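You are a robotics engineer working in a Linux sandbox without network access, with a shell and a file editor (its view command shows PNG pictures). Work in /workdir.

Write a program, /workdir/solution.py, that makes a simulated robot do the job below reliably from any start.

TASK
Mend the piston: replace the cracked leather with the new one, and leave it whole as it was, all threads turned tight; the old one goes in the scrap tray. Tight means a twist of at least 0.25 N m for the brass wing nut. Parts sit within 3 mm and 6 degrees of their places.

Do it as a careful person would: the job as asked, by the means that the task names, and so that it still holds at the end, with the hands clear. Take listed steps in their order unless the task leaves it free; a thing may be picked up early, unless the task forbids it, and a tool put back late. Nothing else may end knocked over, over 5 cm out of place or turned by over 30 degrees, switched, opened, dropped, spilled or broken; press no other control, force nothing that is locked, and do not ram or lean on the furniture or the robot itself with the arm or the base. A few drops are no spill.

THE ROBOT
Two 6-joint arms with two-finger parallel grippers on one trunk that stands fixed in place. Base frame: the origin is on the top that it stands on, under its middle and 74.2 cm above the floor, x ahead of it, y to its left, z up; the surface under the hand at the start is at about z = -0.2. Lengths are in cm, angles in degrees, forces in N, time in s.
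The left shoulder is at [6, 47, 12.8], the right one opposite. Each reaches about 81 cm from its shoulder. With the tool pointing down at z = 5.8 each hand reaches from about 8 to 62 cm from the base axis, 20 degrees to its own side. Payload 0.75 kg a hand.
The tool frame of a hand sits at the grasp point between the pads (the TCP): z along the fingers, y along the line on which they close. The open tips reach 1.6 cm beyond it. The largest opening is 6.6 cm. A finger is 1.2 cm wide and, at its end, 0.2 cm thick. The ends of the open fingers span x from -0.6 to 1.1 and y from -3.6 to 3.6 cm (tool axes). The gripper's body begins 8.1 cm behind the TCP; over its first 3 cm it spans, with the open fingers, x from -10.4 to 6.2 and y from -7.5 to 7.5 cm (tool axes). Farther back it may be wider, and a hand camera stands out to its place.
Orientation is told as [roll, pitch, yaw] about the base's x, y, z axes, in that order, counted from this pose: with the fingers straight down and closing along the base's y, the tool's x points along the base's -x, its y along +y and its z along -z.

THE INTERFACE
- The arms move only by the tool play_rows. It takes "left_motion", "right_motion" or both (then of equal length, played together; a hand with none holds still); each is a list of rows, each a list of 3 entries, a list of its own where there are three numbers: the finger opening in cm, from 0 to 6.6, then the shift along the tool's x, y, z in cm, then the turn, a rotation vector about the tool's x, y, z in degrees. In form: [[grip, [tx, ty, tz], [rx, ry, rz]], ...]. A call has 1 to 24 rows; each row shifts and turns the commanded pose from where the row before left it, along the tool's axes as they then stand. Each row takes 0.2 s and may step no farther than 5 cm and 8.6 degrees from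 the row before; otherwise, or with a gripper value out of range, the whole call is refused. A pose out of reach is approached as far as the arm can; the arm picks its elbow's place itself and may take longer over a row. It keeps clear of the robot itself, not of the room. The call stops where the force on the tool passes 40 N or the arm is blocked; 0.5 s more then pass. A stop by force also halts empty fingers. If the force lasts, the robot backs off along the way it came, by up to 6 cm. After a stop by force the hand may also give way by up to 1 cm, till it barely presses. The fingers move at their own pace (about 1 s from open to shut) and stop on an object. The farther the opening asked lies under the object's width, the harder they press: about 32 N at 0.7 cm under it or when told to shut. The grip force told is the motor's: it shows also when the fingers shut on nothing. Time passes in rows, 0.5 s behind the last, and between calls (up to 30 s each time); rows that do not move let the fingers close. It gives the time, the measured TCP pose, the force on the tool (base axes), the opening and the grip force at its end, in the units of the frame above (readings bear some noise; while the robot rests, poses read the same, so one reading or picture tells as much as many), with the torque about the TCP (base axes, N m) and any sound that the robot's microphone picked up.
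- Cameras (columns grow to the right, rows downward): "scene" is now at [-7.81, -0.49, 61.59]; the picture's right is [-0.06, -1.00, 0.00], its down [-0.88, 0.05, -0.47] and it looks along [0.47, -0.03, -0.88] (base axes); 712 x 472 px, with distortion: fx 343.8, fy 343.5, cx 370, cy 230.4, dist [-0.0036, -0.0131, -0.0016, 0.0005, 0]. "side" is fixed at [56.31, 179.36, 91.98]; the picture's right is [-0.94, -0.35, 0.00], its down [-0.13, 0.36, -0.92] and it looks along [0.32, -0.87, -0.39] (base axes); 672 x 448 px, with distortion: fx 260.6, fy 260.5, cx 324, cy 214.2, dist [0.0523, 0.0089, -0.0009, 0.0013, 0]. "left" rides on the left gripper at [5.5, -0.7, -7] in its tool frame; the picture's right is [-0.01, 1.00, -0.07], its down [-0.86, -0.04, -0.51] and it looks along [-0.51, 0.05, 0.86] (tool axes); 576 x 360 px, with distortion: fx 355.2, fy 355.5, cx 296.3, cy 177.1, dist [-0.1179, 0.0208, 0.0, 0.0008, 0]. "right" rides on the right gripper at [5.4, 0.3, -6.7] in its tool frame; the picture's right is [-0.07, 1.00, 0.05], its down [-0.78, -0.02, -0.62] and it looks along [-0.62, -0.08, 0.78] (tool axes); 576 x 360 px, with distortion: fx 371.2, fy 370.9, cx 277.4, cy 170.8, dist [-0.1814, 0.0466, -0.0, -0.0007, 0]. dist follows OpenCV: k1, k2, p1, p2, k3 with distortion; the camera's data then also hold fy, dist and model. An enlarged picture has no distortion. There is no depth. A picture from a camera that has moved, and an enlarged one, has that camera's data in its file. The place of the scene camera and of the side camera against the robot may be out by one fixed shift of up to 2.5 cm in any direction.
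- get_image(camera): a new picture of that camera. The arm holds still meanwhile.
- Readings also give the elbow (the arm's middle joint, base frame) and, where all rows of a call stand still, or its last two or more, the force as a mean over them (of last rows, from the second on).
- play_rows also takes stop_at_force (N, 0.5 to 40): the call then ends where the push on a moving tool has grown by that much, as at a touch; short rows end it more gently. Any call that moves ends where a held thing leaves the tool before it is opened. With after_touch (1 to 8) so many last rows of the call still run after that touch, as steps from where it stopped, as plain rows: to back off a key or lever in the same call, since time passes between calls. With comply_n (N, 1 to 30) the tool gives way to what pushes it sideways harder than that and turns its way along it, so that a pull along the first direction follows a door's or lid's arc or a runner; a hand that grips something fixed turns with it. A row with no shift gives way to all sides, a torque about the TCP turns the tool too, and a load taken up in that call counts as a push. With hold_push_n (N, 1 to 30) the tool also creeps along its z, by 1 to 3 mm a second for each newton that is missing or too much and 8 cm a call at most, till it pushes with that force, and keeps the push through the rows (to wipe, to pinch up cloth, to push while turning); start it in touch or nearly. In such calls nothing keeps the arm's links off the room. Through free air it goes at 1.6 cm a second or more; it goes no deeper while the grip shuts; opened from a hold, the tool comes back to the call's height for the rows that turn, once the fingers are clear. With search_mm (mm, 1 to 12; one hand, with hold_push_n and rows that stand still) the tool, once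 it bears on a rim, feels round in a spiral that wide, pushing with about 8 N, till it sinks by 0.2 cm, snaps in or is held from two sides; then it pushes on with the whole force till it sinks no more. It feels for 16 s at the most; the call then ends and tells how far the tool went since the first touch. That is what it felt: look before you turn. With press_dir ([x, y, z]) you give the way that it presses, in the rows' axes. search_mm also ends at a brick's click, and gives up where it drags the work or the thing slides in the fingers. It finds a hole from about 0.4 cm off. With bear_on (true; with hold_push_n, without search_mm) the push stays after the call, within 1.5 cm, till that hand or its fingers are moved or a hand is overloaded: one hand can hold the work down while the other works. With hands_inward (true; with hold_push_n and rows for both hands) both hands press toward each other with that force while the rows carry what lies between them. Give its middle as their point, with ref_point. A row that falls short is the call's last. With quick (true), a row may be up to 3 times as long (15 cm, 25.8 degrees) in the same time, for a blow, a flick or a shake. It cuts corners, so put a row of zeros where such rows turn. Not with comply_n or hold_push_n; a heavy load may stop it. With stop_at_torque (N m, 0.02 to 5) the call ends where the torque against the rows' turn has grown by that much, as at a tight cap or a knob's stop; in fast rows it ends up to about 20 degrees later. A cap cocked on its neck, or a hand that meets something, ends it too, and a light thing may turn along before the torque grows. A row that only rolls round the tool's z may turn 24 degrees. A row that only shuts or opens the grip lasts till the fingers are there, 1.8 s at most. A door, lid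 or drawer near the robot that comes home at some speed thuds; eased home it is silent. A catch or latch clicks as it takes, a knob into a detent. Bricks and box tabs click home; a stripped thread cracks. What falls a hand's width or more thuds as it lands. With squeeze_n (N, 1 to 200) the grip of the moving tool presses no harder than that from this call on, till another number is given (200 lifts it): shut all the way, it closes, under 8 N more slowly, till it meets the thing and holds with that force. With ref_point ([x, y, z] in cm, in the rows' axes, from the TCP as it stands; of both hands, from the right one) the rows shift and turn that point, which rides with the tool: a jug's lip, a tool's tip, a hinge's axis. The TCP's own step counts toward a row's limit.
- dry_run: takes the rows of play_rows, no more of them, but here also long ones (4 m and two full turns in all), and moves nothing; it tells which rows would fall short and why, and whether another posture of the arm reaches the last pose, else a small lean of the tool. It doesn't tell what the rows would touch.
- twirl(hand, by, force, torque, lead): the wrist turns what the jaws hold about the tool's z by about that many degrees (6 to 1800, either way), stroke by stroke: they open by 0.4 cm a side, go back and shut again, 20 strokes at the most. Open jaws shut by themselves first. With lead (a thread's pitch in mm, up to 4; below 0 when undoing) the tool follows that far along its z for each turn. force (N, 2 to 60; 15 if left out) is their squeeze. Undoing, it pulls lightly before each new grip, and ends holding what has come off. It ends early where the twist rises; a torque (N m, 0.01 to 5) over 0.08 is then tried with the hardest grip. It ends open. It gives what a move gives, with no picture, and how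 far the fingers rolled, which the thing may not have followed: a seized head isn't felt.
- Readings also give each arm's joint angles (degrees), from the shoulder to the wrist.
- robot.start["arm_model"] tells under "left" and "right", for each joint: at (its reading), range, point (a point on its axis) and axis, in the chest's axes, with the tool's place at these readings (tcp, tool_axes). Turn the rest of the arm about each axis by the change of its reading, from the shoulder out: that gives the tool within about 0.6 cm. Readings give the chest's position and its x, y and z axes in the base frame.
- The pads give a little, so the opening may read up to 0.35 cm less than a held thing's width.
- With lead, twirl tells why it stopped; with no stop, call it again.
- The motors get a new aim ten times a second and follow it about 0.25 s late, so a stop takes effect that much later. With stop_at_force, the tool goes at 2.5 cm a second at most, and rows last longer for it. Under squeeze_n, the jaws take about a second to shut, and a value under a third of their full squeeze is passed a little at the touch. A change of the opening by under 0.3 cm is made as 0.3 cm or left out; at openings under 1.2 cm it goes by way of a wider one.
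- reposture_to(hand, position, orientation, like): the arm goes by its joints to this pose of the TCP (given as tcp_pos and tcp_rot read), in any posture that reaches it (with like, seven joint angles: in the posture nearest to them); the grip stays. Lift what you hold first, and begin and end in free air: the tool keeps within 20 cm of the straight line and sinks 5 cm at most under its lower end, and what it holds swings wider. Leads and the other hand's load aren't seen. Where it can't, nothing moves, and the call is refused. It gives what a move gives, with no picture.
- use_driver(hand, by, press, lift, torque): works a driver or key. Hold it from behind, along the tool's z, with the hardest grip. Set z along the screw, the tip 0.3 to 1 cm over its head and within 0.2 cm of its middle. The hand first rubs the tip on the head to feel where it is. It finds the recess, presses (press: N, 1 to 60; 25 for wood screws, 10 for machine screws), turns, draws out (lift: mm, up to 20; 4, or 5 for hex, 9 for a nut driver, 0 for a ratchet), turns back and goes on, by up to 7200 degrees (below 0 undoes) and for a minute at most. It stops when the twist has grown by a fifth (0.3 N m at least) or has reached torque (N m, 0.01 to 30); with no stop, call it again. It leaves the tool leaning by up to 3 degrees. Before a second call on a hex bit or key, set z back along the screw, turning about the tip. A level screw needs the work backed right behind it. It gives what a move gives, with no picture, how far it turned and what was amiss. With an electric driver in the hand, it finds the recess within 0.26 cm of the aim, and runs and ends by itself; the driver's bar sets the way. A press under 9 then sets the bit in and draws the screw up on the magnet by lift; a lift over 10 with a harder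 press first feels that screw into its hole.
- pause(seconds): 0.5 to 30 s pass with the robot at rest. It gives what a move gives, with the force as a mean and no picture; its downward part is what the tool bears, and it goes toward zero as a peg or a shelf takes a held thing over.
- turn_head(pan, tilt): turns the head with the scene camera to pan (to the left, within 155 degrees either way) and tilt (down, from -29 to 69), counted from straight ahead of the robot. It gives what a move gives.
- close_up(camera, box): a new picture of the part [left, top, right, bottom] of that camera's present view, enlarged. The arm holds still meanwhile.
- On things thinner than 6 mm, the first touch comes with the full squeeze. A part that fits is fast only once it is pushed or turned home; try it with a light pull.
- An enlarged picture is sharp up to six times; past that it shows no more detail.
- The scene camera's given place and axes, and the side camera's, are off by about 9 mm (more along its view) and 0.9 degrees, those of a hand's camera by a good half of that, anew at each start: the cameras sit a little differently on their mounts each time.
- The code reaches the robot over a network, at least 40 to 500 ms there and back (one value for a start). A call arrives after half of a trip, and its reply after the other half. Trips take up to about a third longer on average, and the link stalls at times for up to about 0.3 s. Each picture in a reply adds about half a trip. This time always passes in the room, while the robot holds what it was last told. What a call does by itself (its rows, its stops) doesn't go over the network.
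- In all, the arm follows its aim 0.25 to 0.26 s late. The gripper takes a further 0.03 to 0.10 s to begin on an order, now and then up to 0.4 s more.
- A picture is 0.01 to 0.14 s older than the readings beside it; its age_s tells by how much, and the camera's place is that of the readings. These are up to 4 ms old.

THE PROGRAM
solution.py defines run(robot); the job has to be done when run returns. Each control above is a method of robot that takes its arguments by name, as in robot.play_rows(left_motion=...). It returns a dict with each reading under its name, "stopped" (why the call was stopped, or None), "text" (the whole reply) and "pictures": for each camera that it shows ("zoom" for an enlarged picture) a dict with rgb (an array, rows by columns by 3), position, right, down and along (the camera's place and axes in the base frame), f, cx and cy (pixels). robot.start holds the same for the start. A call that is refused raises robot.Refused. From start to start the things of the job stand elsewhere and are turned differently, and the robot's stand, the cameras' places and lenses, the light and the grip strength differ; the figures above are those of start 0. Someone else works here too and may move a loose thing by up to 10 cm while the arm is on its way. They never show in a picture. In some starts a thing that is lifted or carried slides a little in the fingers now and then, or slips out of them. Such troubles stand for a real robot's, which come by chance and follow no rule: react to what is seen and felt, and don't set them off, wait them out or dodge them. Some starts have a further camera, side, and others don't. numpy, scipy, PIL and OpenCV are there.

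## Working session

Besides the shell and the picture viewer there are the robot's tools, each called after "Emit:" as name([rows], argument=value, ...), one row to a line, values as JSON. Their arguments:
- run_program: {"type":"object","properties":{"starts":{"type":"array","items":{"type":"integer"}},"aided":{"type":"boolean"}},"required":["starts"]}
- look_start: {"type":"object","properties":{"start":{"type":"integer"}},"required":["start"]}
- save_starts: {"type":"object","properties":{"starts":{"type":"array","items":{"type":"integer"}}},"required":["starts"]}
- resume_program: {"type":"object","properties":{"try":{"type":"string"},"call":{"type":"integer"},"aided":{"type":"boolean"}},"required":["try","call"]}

Start 0 reads:
clock: 0.0
left_tcp_pos: [30.05, 18.78, 31.4]
left_tcp_rot: [0.4, 0.5, -0.1]
left_force: [0.0, -0.3, 0.2]
left_torque: [0.01, -0.01, 0.03]
left_width: 6.61
left_grasp_force: 0.0
left_joint angles: [49.5, 5.4, 0.0, 66.6, 0.1, 108.6, 49.4]
left_elbow: [11.71, 40.3, 42.09]
right_tcp_pos: [27.15, -10.49, 31.3]
right_tcp_rot: [-0.6, 0.4, 0.0]
right_force: [0.1, -0.2, -0.8]
right_torque: [-0.01, 0.01, -0.03]
right_width: 6.61
right_grasp_force: 0.1
right_joint angles: [59.9, 17.8, 0.0, 49.3, 0.1, 113.7, 59.9]
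right_elbow: [13.39, -34.2, 39.61]
chest position: [-0.02, -0.01, 12.8]
chest axes: [[1.0, -0.0001, 0.0], [0.0001, 1.0, 0.0], [0.0, 0.0, 1.0]]
head pan, tilt: [-3.5, 62.0]
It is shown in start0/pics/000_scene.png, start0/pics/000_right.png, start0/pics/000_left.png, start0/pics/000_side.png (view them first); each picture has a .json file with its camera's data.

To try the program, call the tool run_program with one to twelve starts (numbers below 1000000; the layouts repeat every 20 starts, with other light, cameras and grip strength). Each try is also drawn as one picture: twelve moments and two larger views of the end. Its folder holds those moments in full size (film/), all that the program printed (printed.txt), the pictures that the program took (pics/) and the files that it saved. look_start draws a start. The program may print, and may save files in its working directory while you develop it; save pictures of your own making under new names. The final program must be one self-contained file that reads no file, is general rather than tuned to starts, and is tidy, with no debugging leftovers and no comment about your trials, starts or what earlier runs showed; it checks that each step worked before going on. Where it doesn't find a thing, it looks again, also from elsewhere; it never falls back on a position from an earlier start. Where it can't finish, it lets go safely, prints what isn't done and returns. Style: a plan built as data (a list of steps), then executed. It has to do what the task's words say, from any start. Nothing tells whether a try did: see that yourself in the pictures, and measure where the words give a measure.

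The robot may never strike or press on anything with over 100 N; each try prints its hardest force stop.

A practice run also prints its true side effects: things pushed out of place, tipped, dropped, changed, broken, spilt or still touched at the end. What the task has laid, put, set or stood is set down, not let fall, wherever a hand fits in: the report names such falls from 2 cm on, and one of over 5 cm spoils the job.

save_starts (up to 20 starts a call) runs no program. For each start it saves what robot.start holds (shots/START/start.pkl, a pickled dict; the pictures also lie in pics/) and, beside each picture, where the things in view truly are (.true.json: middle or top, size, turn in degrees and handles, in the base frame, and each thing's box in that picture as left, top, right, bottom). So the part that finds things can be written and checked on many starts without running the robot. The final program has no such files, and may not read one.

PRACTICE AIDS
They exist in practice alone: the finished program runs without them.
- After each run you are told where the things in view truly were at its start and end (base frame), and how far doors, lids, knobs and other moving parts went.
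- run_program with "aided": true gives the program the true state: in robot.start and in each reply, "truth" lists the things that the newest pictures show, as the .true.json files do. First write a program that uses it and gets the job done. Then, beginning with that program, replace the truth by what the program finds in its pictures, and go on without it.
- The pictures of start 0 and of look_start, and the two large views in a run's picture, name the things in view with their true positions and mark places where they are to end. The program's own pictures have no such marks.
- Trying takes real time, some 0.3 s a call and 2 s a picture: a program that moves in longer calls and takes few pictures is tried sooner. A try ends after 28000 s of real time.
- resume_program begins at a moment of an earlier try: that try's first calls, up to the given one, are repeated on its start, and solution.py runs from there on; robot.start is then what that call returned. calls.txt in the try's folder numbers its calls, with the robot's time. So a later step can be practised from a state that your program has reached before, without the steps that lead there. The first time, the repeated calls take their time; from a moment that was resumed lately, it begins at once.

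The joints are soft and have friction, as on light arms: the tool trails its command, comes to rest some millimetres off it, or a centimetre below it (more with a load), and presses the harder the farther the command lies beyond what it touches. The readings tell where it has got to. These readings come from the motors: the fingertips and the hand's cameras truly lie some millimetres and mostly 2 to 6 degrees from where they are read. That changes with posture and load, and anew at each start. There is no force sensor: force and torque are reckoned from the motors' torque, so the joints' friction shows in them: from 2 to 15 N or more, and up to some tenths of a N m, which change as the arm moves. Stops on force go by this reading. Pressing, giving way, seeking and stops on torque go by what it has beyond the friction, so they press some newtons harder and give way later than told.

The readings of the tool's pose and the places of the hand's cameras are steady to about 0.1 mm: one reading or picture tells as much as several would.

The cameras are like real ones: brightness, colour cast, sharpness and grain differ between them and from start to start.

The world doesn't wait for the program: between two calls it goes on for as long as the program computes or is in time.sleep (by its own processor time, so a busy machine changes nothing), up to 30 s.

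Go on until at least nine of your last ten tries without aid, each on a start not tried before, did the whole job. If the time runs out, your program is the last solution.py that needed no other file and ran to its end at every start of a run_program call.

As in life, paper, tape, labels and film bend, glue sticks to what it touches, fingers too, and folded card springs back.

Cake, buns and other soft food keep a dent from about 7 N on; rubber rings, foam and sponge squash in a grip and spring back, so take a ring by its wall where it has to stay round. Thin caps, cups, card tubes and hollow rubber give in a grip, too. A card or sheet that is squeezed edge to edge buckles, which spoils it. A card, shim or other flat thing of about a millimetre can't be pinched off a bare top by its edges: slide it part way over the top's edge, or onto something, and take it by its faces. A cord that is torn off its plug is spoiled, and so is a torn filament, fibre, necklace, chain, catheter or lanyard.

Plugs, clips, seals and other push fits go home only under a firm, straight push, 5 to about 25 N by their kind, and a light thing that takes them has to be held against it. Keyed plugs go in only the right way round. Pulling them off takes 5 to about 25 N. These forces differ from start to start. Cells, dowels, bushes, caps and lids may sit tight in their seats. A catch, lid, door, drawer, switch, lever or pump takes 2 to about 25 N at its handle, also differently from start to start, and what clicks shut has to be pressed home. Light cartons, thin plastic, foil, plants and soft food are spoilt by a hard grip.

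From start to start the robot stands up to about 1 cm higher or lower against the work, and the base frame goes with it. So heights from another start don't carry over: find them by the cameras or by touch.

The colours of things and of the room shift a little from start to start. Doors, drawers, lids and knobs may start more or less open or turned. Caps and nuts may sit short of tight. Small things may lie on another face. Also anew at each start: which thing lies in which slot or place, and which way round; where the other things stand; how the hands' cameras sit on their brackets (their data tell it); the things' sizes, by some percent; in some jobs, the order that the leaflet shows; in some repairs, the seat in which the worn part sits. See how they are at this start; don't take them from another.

```bash
cd /workdir; ls -laR . | head -50; cat start0/pics/*.json; nproc; free -g; python3 -V
```

```text
.:
total 16
drwxr-xr-x  4 agent agent 4096 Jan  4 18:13 .
drwxr-xr-x 22 root  root  4096 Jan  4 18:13 ..
drwxr-xr-x  2 agent agent 4096 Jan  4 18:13 pics
drwxr-xr-x  3 agent agent 4096 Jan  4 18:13 start0

./pics:
total 8
drwxr-xr-x 2 agent agent 4096 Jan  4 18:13 .
drwxr-xr-x 4 agent agent 4096 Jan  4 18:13 ..

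./start0:
total 12
drwxr-xr-x 3 agent agent 4096 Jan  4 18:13 .
drwxr-xr-x 4 agent agent 4096 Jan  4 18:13 ..
drwxr-xr-x 2 agent agent 4096 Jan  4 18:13 pics

./start0/pics:
total 1524
drwxr-xr-x 2 agent agent   4096 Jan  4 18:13 .
drwxr-xr-x 3 agent agent   4096 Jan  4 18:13 ..
-rw-r--r-- 1 agent agent    268 Jan  1  1970 000_left.json
-rw-r--r-- 1 agent agent 243814 Jan  1  1970 000_left.png
-rw-r--r-- 1 agent agent    273 Jan  1  1970 000_right.json
-rw-r--r-- 1 agent agent 297812 Jan  1  1970 000_right.png
-rw-r--r-- 1 agent agent    276 Jan  1  1970 000_scene.json
-rw-r--r-- 1 agent agent 507891 Jan  1  1970 000_scene.png
-rw-r--r-- 1 agent agent    274 Jan  1  1970 000_side.json
-rw-r--r-- 1 agent agent 482869 Jan  1  1970 000_side.png
{"position": [24.7, 18.1, 38.39], "right": [0.0127, 0.9971, 0.0743], "down": [0.8657, -0.0482, 0.4983], "along": [0.5005, 0.0579, -0.8638], "f": 355.2, "cx": 296.3, "cy": 177.1, "fy": 355.5, "dist": [-0.1179, 0.0208, 0.0, 0.0008, 0], "model": "radial", "age_s": 0.083}{"position": [21.8, -10.08, 37.96], "right": [0.0673, 0.9957, -0.0643], "down": [0.7888, -0.0136, 0.6145], "along": [0.611, -0.0921, -0.7863], "f": 371.2, "cx": 277.4, "cy": 170.8, "fy": 370.9, "dist": [-0.1814, 0.0466, -0.0, -0.0007, 0], "model": "radial", "age_s": 0.107}{"position": [-7.81, -0.49, 61.59], "right": [-0.0603, -0.9982, 0.0], "down": [-0.8815, 0.0532, -0.4692], "along": [0.4683, -0.0283, -0.8831], "f": 343.8, "cx": 370.0, "cy": 230.4, "fy": 343.5, "dist": [-0.0036, -0.0131, -0.0016, 0.0005, 0], "model": "radial", "age_s": 0.103}{"position": [56.31, 179.36, 91.98], "right": [-0.9376, -0.3477, 0.0], "down": [-0.134, 0.3613, -0.9228], "along": [0.3209, -0.8652, -0.3854], "f": 260.6, "cx": 324.0, "cy": 214.2, "fy": 260.5, "dist": [0.0523, 0.0089, -0.0009, 0.0013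, 0], "model": "radial", "age_s": 0.113}2
               total        used        free      shared  buff/cache   available
Mem:               3           0           3           0           0           3
Swap:              0           0           0
Python 3.13.15
```

View /workdir/start0/pics/000_scene.png

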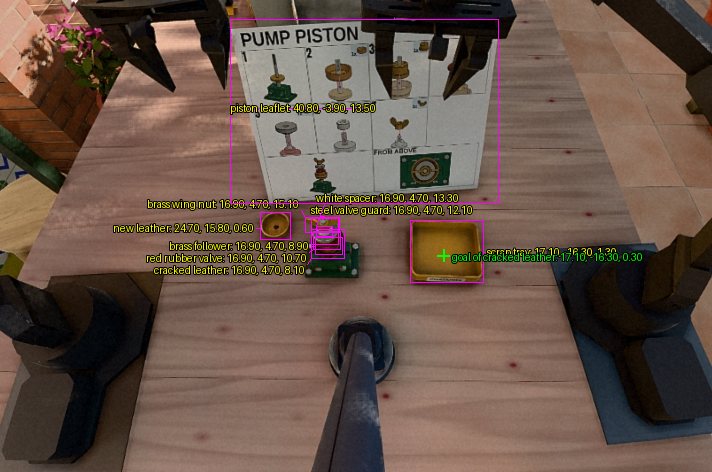

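View /workdir/start0/pics/000_right.png

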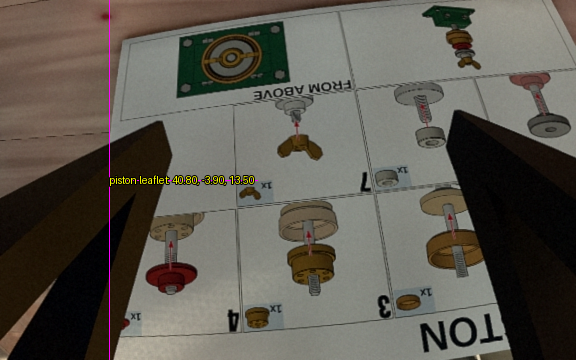

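View /workdir/start0/pics/000_left.png

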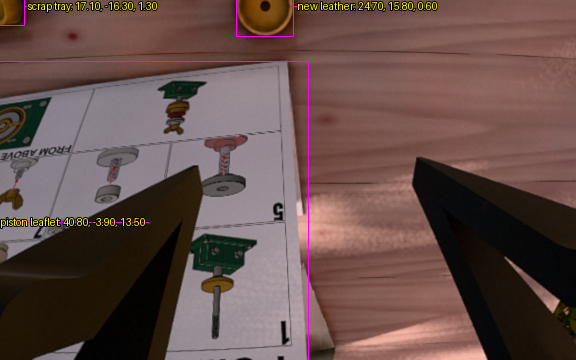

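View /workdir/start0/pics/000_side.png

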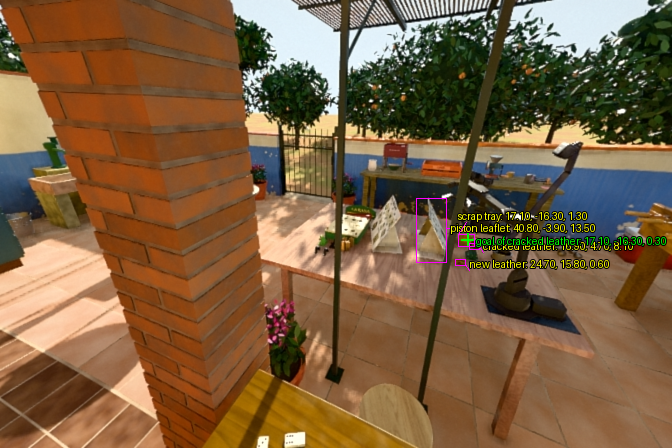

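Emit:
save_starts(starts=[0,1,2,3,4,5,6,7,8,9,10,11,12,13,14,15,16,17,18,19])

```text
shots/0: start.pkl, pics/000_scene.true.json, pics/000_right.true.json, pics/000_left.true.json, pics/000_side.true.json
shots/1: start.pkl, pics/000_scene.true.json, pics/000_right.true.json, pics/000_left.true.json, pics/000_side.true.json
shots/2: start.pkl, pics/000_scene.true.json, pics/000_right.true.json, pics/000_left.true.json, pics/000_side.true.json
shots/3: start.pkl, pics/000_scene.true.json, pics/000_right.true.json, pics/000_left.true.json, pics/000_side.true.json
shots/4: start.pkl, pics/000_scene.true.json, pics/000_right.true.json, pics/000_left.true.json, pics/000_side.true.json
shots/5: start.pkl, pics/000_scene.true.json, pics/000_right.true.json, pics/000_left.true.json, pics/000_side.true.json
shots/6: start.pkl, pics/000_scene.true.json, pics/000_right.true.json, pics/000_left.true.json, pics/000_side.true.json
shots/7: start.pkl, pics/000_scene.true.json, pics/000_right.true.json, pics/000_left.true.json, pics/000_side.true.json
shots/8: start.pkl, pics/000_scene.true.json, pics/000_right.true.json, pics/000_left.true.json, pics/000_side.true.json
shots/9: start.pkl, pics/000_scene.true.json, pics/000_right.true.json, pics/000_left.true.json, pics/000_side.true.json
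shots/10: start.pkl, pics/000_scene.true.json, pics/000_right.true.json, pics/000_left.true.json, pics/000_side.true.json
shots/11: start.pkl, pics/000_scene.true.json, pics/000_right.true.json, pics/000_left.true.json, pics/000_side.true.json
shots/12: start.pkl, pics/000_scene.true.json, pics/000_right.true.json, pics/000_left.true.json, pics/000_side.true.json
shots/13: start.pkl, pics/000_scene.true.json, pics/000_right.true.json, pics/000_left.true.json, pics/000_side.true.json
shots/14: start.pkl, pics/000_scene.true.json, pics/000_right.true.json, pics/000_left.true.json, pics/000_side.true.json
shots/15: start.pkl, pics/000_scene.true.json, pics/000_right.true.json, pics/000_left.true.json, pics/000_side.true.json
shots/16: start.pkl, pics/000_scene.true.json, pics/000_right.true.json, pics/000_left.true.json, pics/000_side.true.json
shots/17: start.pkl, pics/000_scene.true.json, pics/000_right.true.json, pics/000_left.true.json, pics/000_side.true.json
shots/18: start.pkl, pics/000_scene.true.json, pics/000_right.true.json, pics/000_left.true.json, pics/000_side.true.json
shots/19: start.pkl, pics/000_scene.true.json, pics/000_right.true.json, pics/000_left.true.json, pics/000_side.true.json
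```

```bash
cd /workdir; ls shots/0 shots/0/pics; cat shots/0/pics/000_scene.true.json; echo; python3 -c "
import pickle
d=pickle.load(open('shots/0/start.pkl','rb'))
for k,v in d.items():
    if k=='pictures':
        for c,p in v.items(): print(c,{a:(b.shape if hasattr(b,'shape') else b) for a,b in p.items()})
    else: print(k,':',v)
"; pip list 2>/dev/null; which gcc g++ clang
```

```text
shots/0:
pics
start.pkl

shots/0/pics:
000_left.json
000_left.png
000_left.true.json
000_right.json
000_right.png
000_right.true.json
000_scene.json
000_scene.png
000_scene.true.json
000_side.json
000_side.png
000_side.true.json
{"time_s": 0.0, "things": [{"name": "new leather", "centre": [24.7, 15.8, 0.6], "size": [5.6, 5.6, 1.6], "yaw": -55.0, "tilt": 0, "foot_top_z": [-0.2, 1.4], "box": [260, 212, 290, 239]}, {"name": "brass follower", "centre": [16.9, 4.7, 8.9], "size": [4.4, 4.2, 2.4], "yaw": -94.0, "tilt": 0, "foot_top_z": [7.7, 10.1], "box": [315, 237, 342, 254]}, {"name": "red rubber valve", "centre": [16.9, 4.7, 10.7], "size": [4.3, 4.1, 1.3], "yaw": -94.0, "tilt": 0, "foot_top_z": [10.1, 11.4], "box": [313, 231, 340, 249]}, {"name": "steel valve guard", "centre": [16.9, 4.7, 12.1], "size": [4.2, 4.0, 1.4], "yaw": -94.0, "tilt": 0, "foot_top_z": [11.4, 12.8], "box": [311, 218, 338, 244]}, {"name": "white spacer", "centre": [16.9, 4.7, 13.3], "size": [2.3, 2.2, 1.1], "yaw": -94.0, "tilt": 0, "foot_top_z": [12.8, 13.8], "box": [316, 226, 332, 236]}, {"name": "brass wing nut", "centre": [16.9, 4.7, 15.1], "size": [5.1, 2.1, 2.5], "yaw": -94.0, "tilt": 0, "foot_top_z": [13.8, 16.3], "box": [305, 217, 339, 232]}, {"name": "cracked leather", "centre": [16.9, 4.7, 8.1], "size": [5.6, 5.6, 1.6], "yaw": -94.0, "tilt": 0, "foot_top_z": [7.3, 8.9], "box": [311, 229, 344, 258]}, {"name":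 "scrap tray", "top": [17.1, -16.3, 0.3], "size": [11.3, 9.9], "yaw": -96.0}, {"name": "piston leaflet", "centre": [40.8, -3.9, 13.5], "size": [43.4, 19.9, 27.4], "yaw": -89.0, "tilt": 0, "foot_top_z": [-0.2, 27.2], "box": [230, 19, 498, 203]}, {"name": "scrap tray", "centre": [17.1, -16.3, 1.3], "size": [12.7, 11.3, 2.9], "yaw": -96.0, "tilt": 0, "foot_top_z": [-0.2, 2.8], "box": [410, 220, 483, 282]}]}
stopped : None
text : clock: 0.0
left_tcp_pos: [30.05, 18.78, 31.4]
left_tcp_rot: [0.4, 0.5, -0.1]
left_force: [0.0, -0.3, 0.2]
left_torque: [0.01, -0.01, 0.03]
left_width: 6.61
left_grasp_force: 0.0
left_joint angles: [49.5, 5.4, 0.0, 66.6, 0.1, 108.6, 49.4]
left_elbow: [11.71, 40.3, 42.09]
right_tcp_pos: [27.15, -10.49, 31.3]
right_tcp_rot: [-0.6, 0.4, 0.0]
right_force: [0.1, -0.2, -0.8]
right_torque: [-0.01, 0.01, -0.03]
right_width: 6.61
right_grasp_force: 0.1
right_joint angles: [59.9, 17.8, 0.0, 49.3, 0.1, 113.7, 59.9]
right_elbow: [13.39, -34.2, 39.61]
chest position: [-0.02, -0.01, 12.8]
chest axes: [[1.0, -0.0001, 0.0], [0.0001, 1.0, 0.0], [0.0, 0.0, 1.0]]
head pan, tilt: [-3.5, 62.0]
clock : 0.0
left_tcp_pos : [30.05, 18.78, 31.4]
left_tcp_rot : [0.4, 0.5, -0.1]
left_force : [0.0, -0.3, 0.2]
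left_torque : [0.01, -0.01, 0.03]
left_width : 6.61
left_grasp_force : 0.0
left_joint angles : [49.5, 5.4, 0.0, 66.6, 0.1, 108.6, 49.4]
left_elbow : [11.71, 40.3, 42.09]
right_tcp_pos : [27.15, -10.49, 31.3]
right_tcp_rot : [-0.6, 0.4, 0.0]
right_force : [0.1, -0.2, -0.8]
right_torque : [-0.01, 0.01, -0.03]
right_width : 6.61
right_grasp_force : 0.1
right_joint angles : [59.9, 17.8, 0.0, 49.3, 0.1, 113.7, 59.9]
right_elbow : [13.39, -34.2, 39.61]
chest position : [-0.02, -0.01, 12.8]
chest axes : [[1.0, -0.0001, 0.0], [0.0001, 1.0, 0.0], [0.0, 0.0, 1.0]]
head pan, tilt : [-3.5, 62.0]
scene {'position': (3,), 'right': (3,), 'down': (3,), 'along': (3,), 'f': 343.8, 'cx': 370.0, 'cy': 230.4, 'fy': 343.5, 'dist': (5,), 'model': 'radial', 'age_s': 0.103, 'rgb': (472, 712, 3)}
right {'position': (3,), 'right': (3,), 'down': (3,), 'along': (3,), 'f': 371.2, 'cx': 277.4, 'cy': 170.8, 'fy': 370.9, 'dist': (5,), 'model': 'radial', 'age_s': 0.107, 'rgb': (360, 576, 3)}
left {'position': (3,), 'right': (3,), 'down': (3,), 'along': (3,), 'f': 355.2, 'cx': 296.3, 'cy': 177.1, 'fy': 355.5, 'dist': (5,), 'model': 'radial', 'age_s': 0.083, 'rgb': (360, 576, 3)}
side {'position': (3,), 'right': (3,), 'down': (3,), 'along': (3,), 'f': 260.6, 'cx': 324.0, 'cy': 214.2, 'fy': 260.5, 'dist': (5,), 'model': 'radial', 'age_s': 0.113, 'rgb': (448, 672, 3)}
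arm_model : {'left': {'at': [49.49, 5.4, 0.01, 66.64, 0.13, 108.58, 49.38], 'range': [[-175.0, 175.0], [-104.0, 70.0], [0.0, 0.0], [2.0, 178.0], [-175.0, 175.0], [-105.0, 126.0], [-175.0, 175.0]], 'point': [[6.0, 47.0, -4.8], [6.0, 47.0, 0.0], [6.0, 47.0, 0.0], [11.68, 40.35, 29.31], [24.04, 25.88, 35.48], [30.22, 18.65, 38.56], [30.13, 18.72, 28.09]], 'axis': [[0.0, 0.0, -1.0], [0.7603, 0.6495, 0.0], [0.0, 0.0, 0.0], [0.7603, 0.6495, 0.0], [-0.6179, 0.7233, -0.3084], [0.7608, 0.649, -0.0022], [0.0087, -0.0068, 0.9999]], 'slides': [False, False, False, False, False, False, False], 'tcp': [30.05, 18.78, 18.59], 'tool_axes': [[-1.0, 0.0018, 0.0079], [0.0019, 1.0, 0.0067], [-0.0079, 0.0067, -0.9999]]}, 'right': {'at': [59.92, 17.76, 0.0, 49.25, 0.08, 113.69, 59.87], 'range': [[-175.0, 175.0], [-104.0, 70.0], [0.0, 0.0], [2.0, 178.0], [-175.0, 175.0], [-105.0, 126.0], [-175.0, 175.0]], 'point': [[6.0, -47.0, -4.8], [6.0, -47.0, 0.0], [6.0, -47.0, 0.0], [13.43, -34.17, 26.76], [22.66, -18.24, 34.57], [27.27, -10.28, 38.47], [27.2, -10.38, 28.0]], 'axis': [[0.0, 0.0, 1.0], [-0.8653, 0.5013, 0.0], [0.0, 0.0, 0.0], [-0.8653, 0.5013, 0.0], [0.4615, 0.7966, 0.3905], [-0.8656, 0.5008, 0.0012], [-0.0073, -0.0101, -0.9999]], 'slides': [False, False, False, False, False, False, False], 'tcp': [27.14, -10.48, 18.5], 'tool_axes': [[-1.0, -0.0005, 0.0065], [-0.0006, 0.9999, -0.0101], [-0.0065, -0.0101, -0.9999]]}}which: no gcc in (/usr/local/sbin:/usr/local/bin:/usr/sbin:/usr/bin:/sbin:/bin)
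which: no g++ in (/usr/local/sbin:/usr/local/bin:/usr/sbin:/usr/bin:/sbin:/bin)
which: no clang in (/usr/local/sbin:/usr/local/bin:/usr/sbin:/usr/bin:/sbin:/bin)
```

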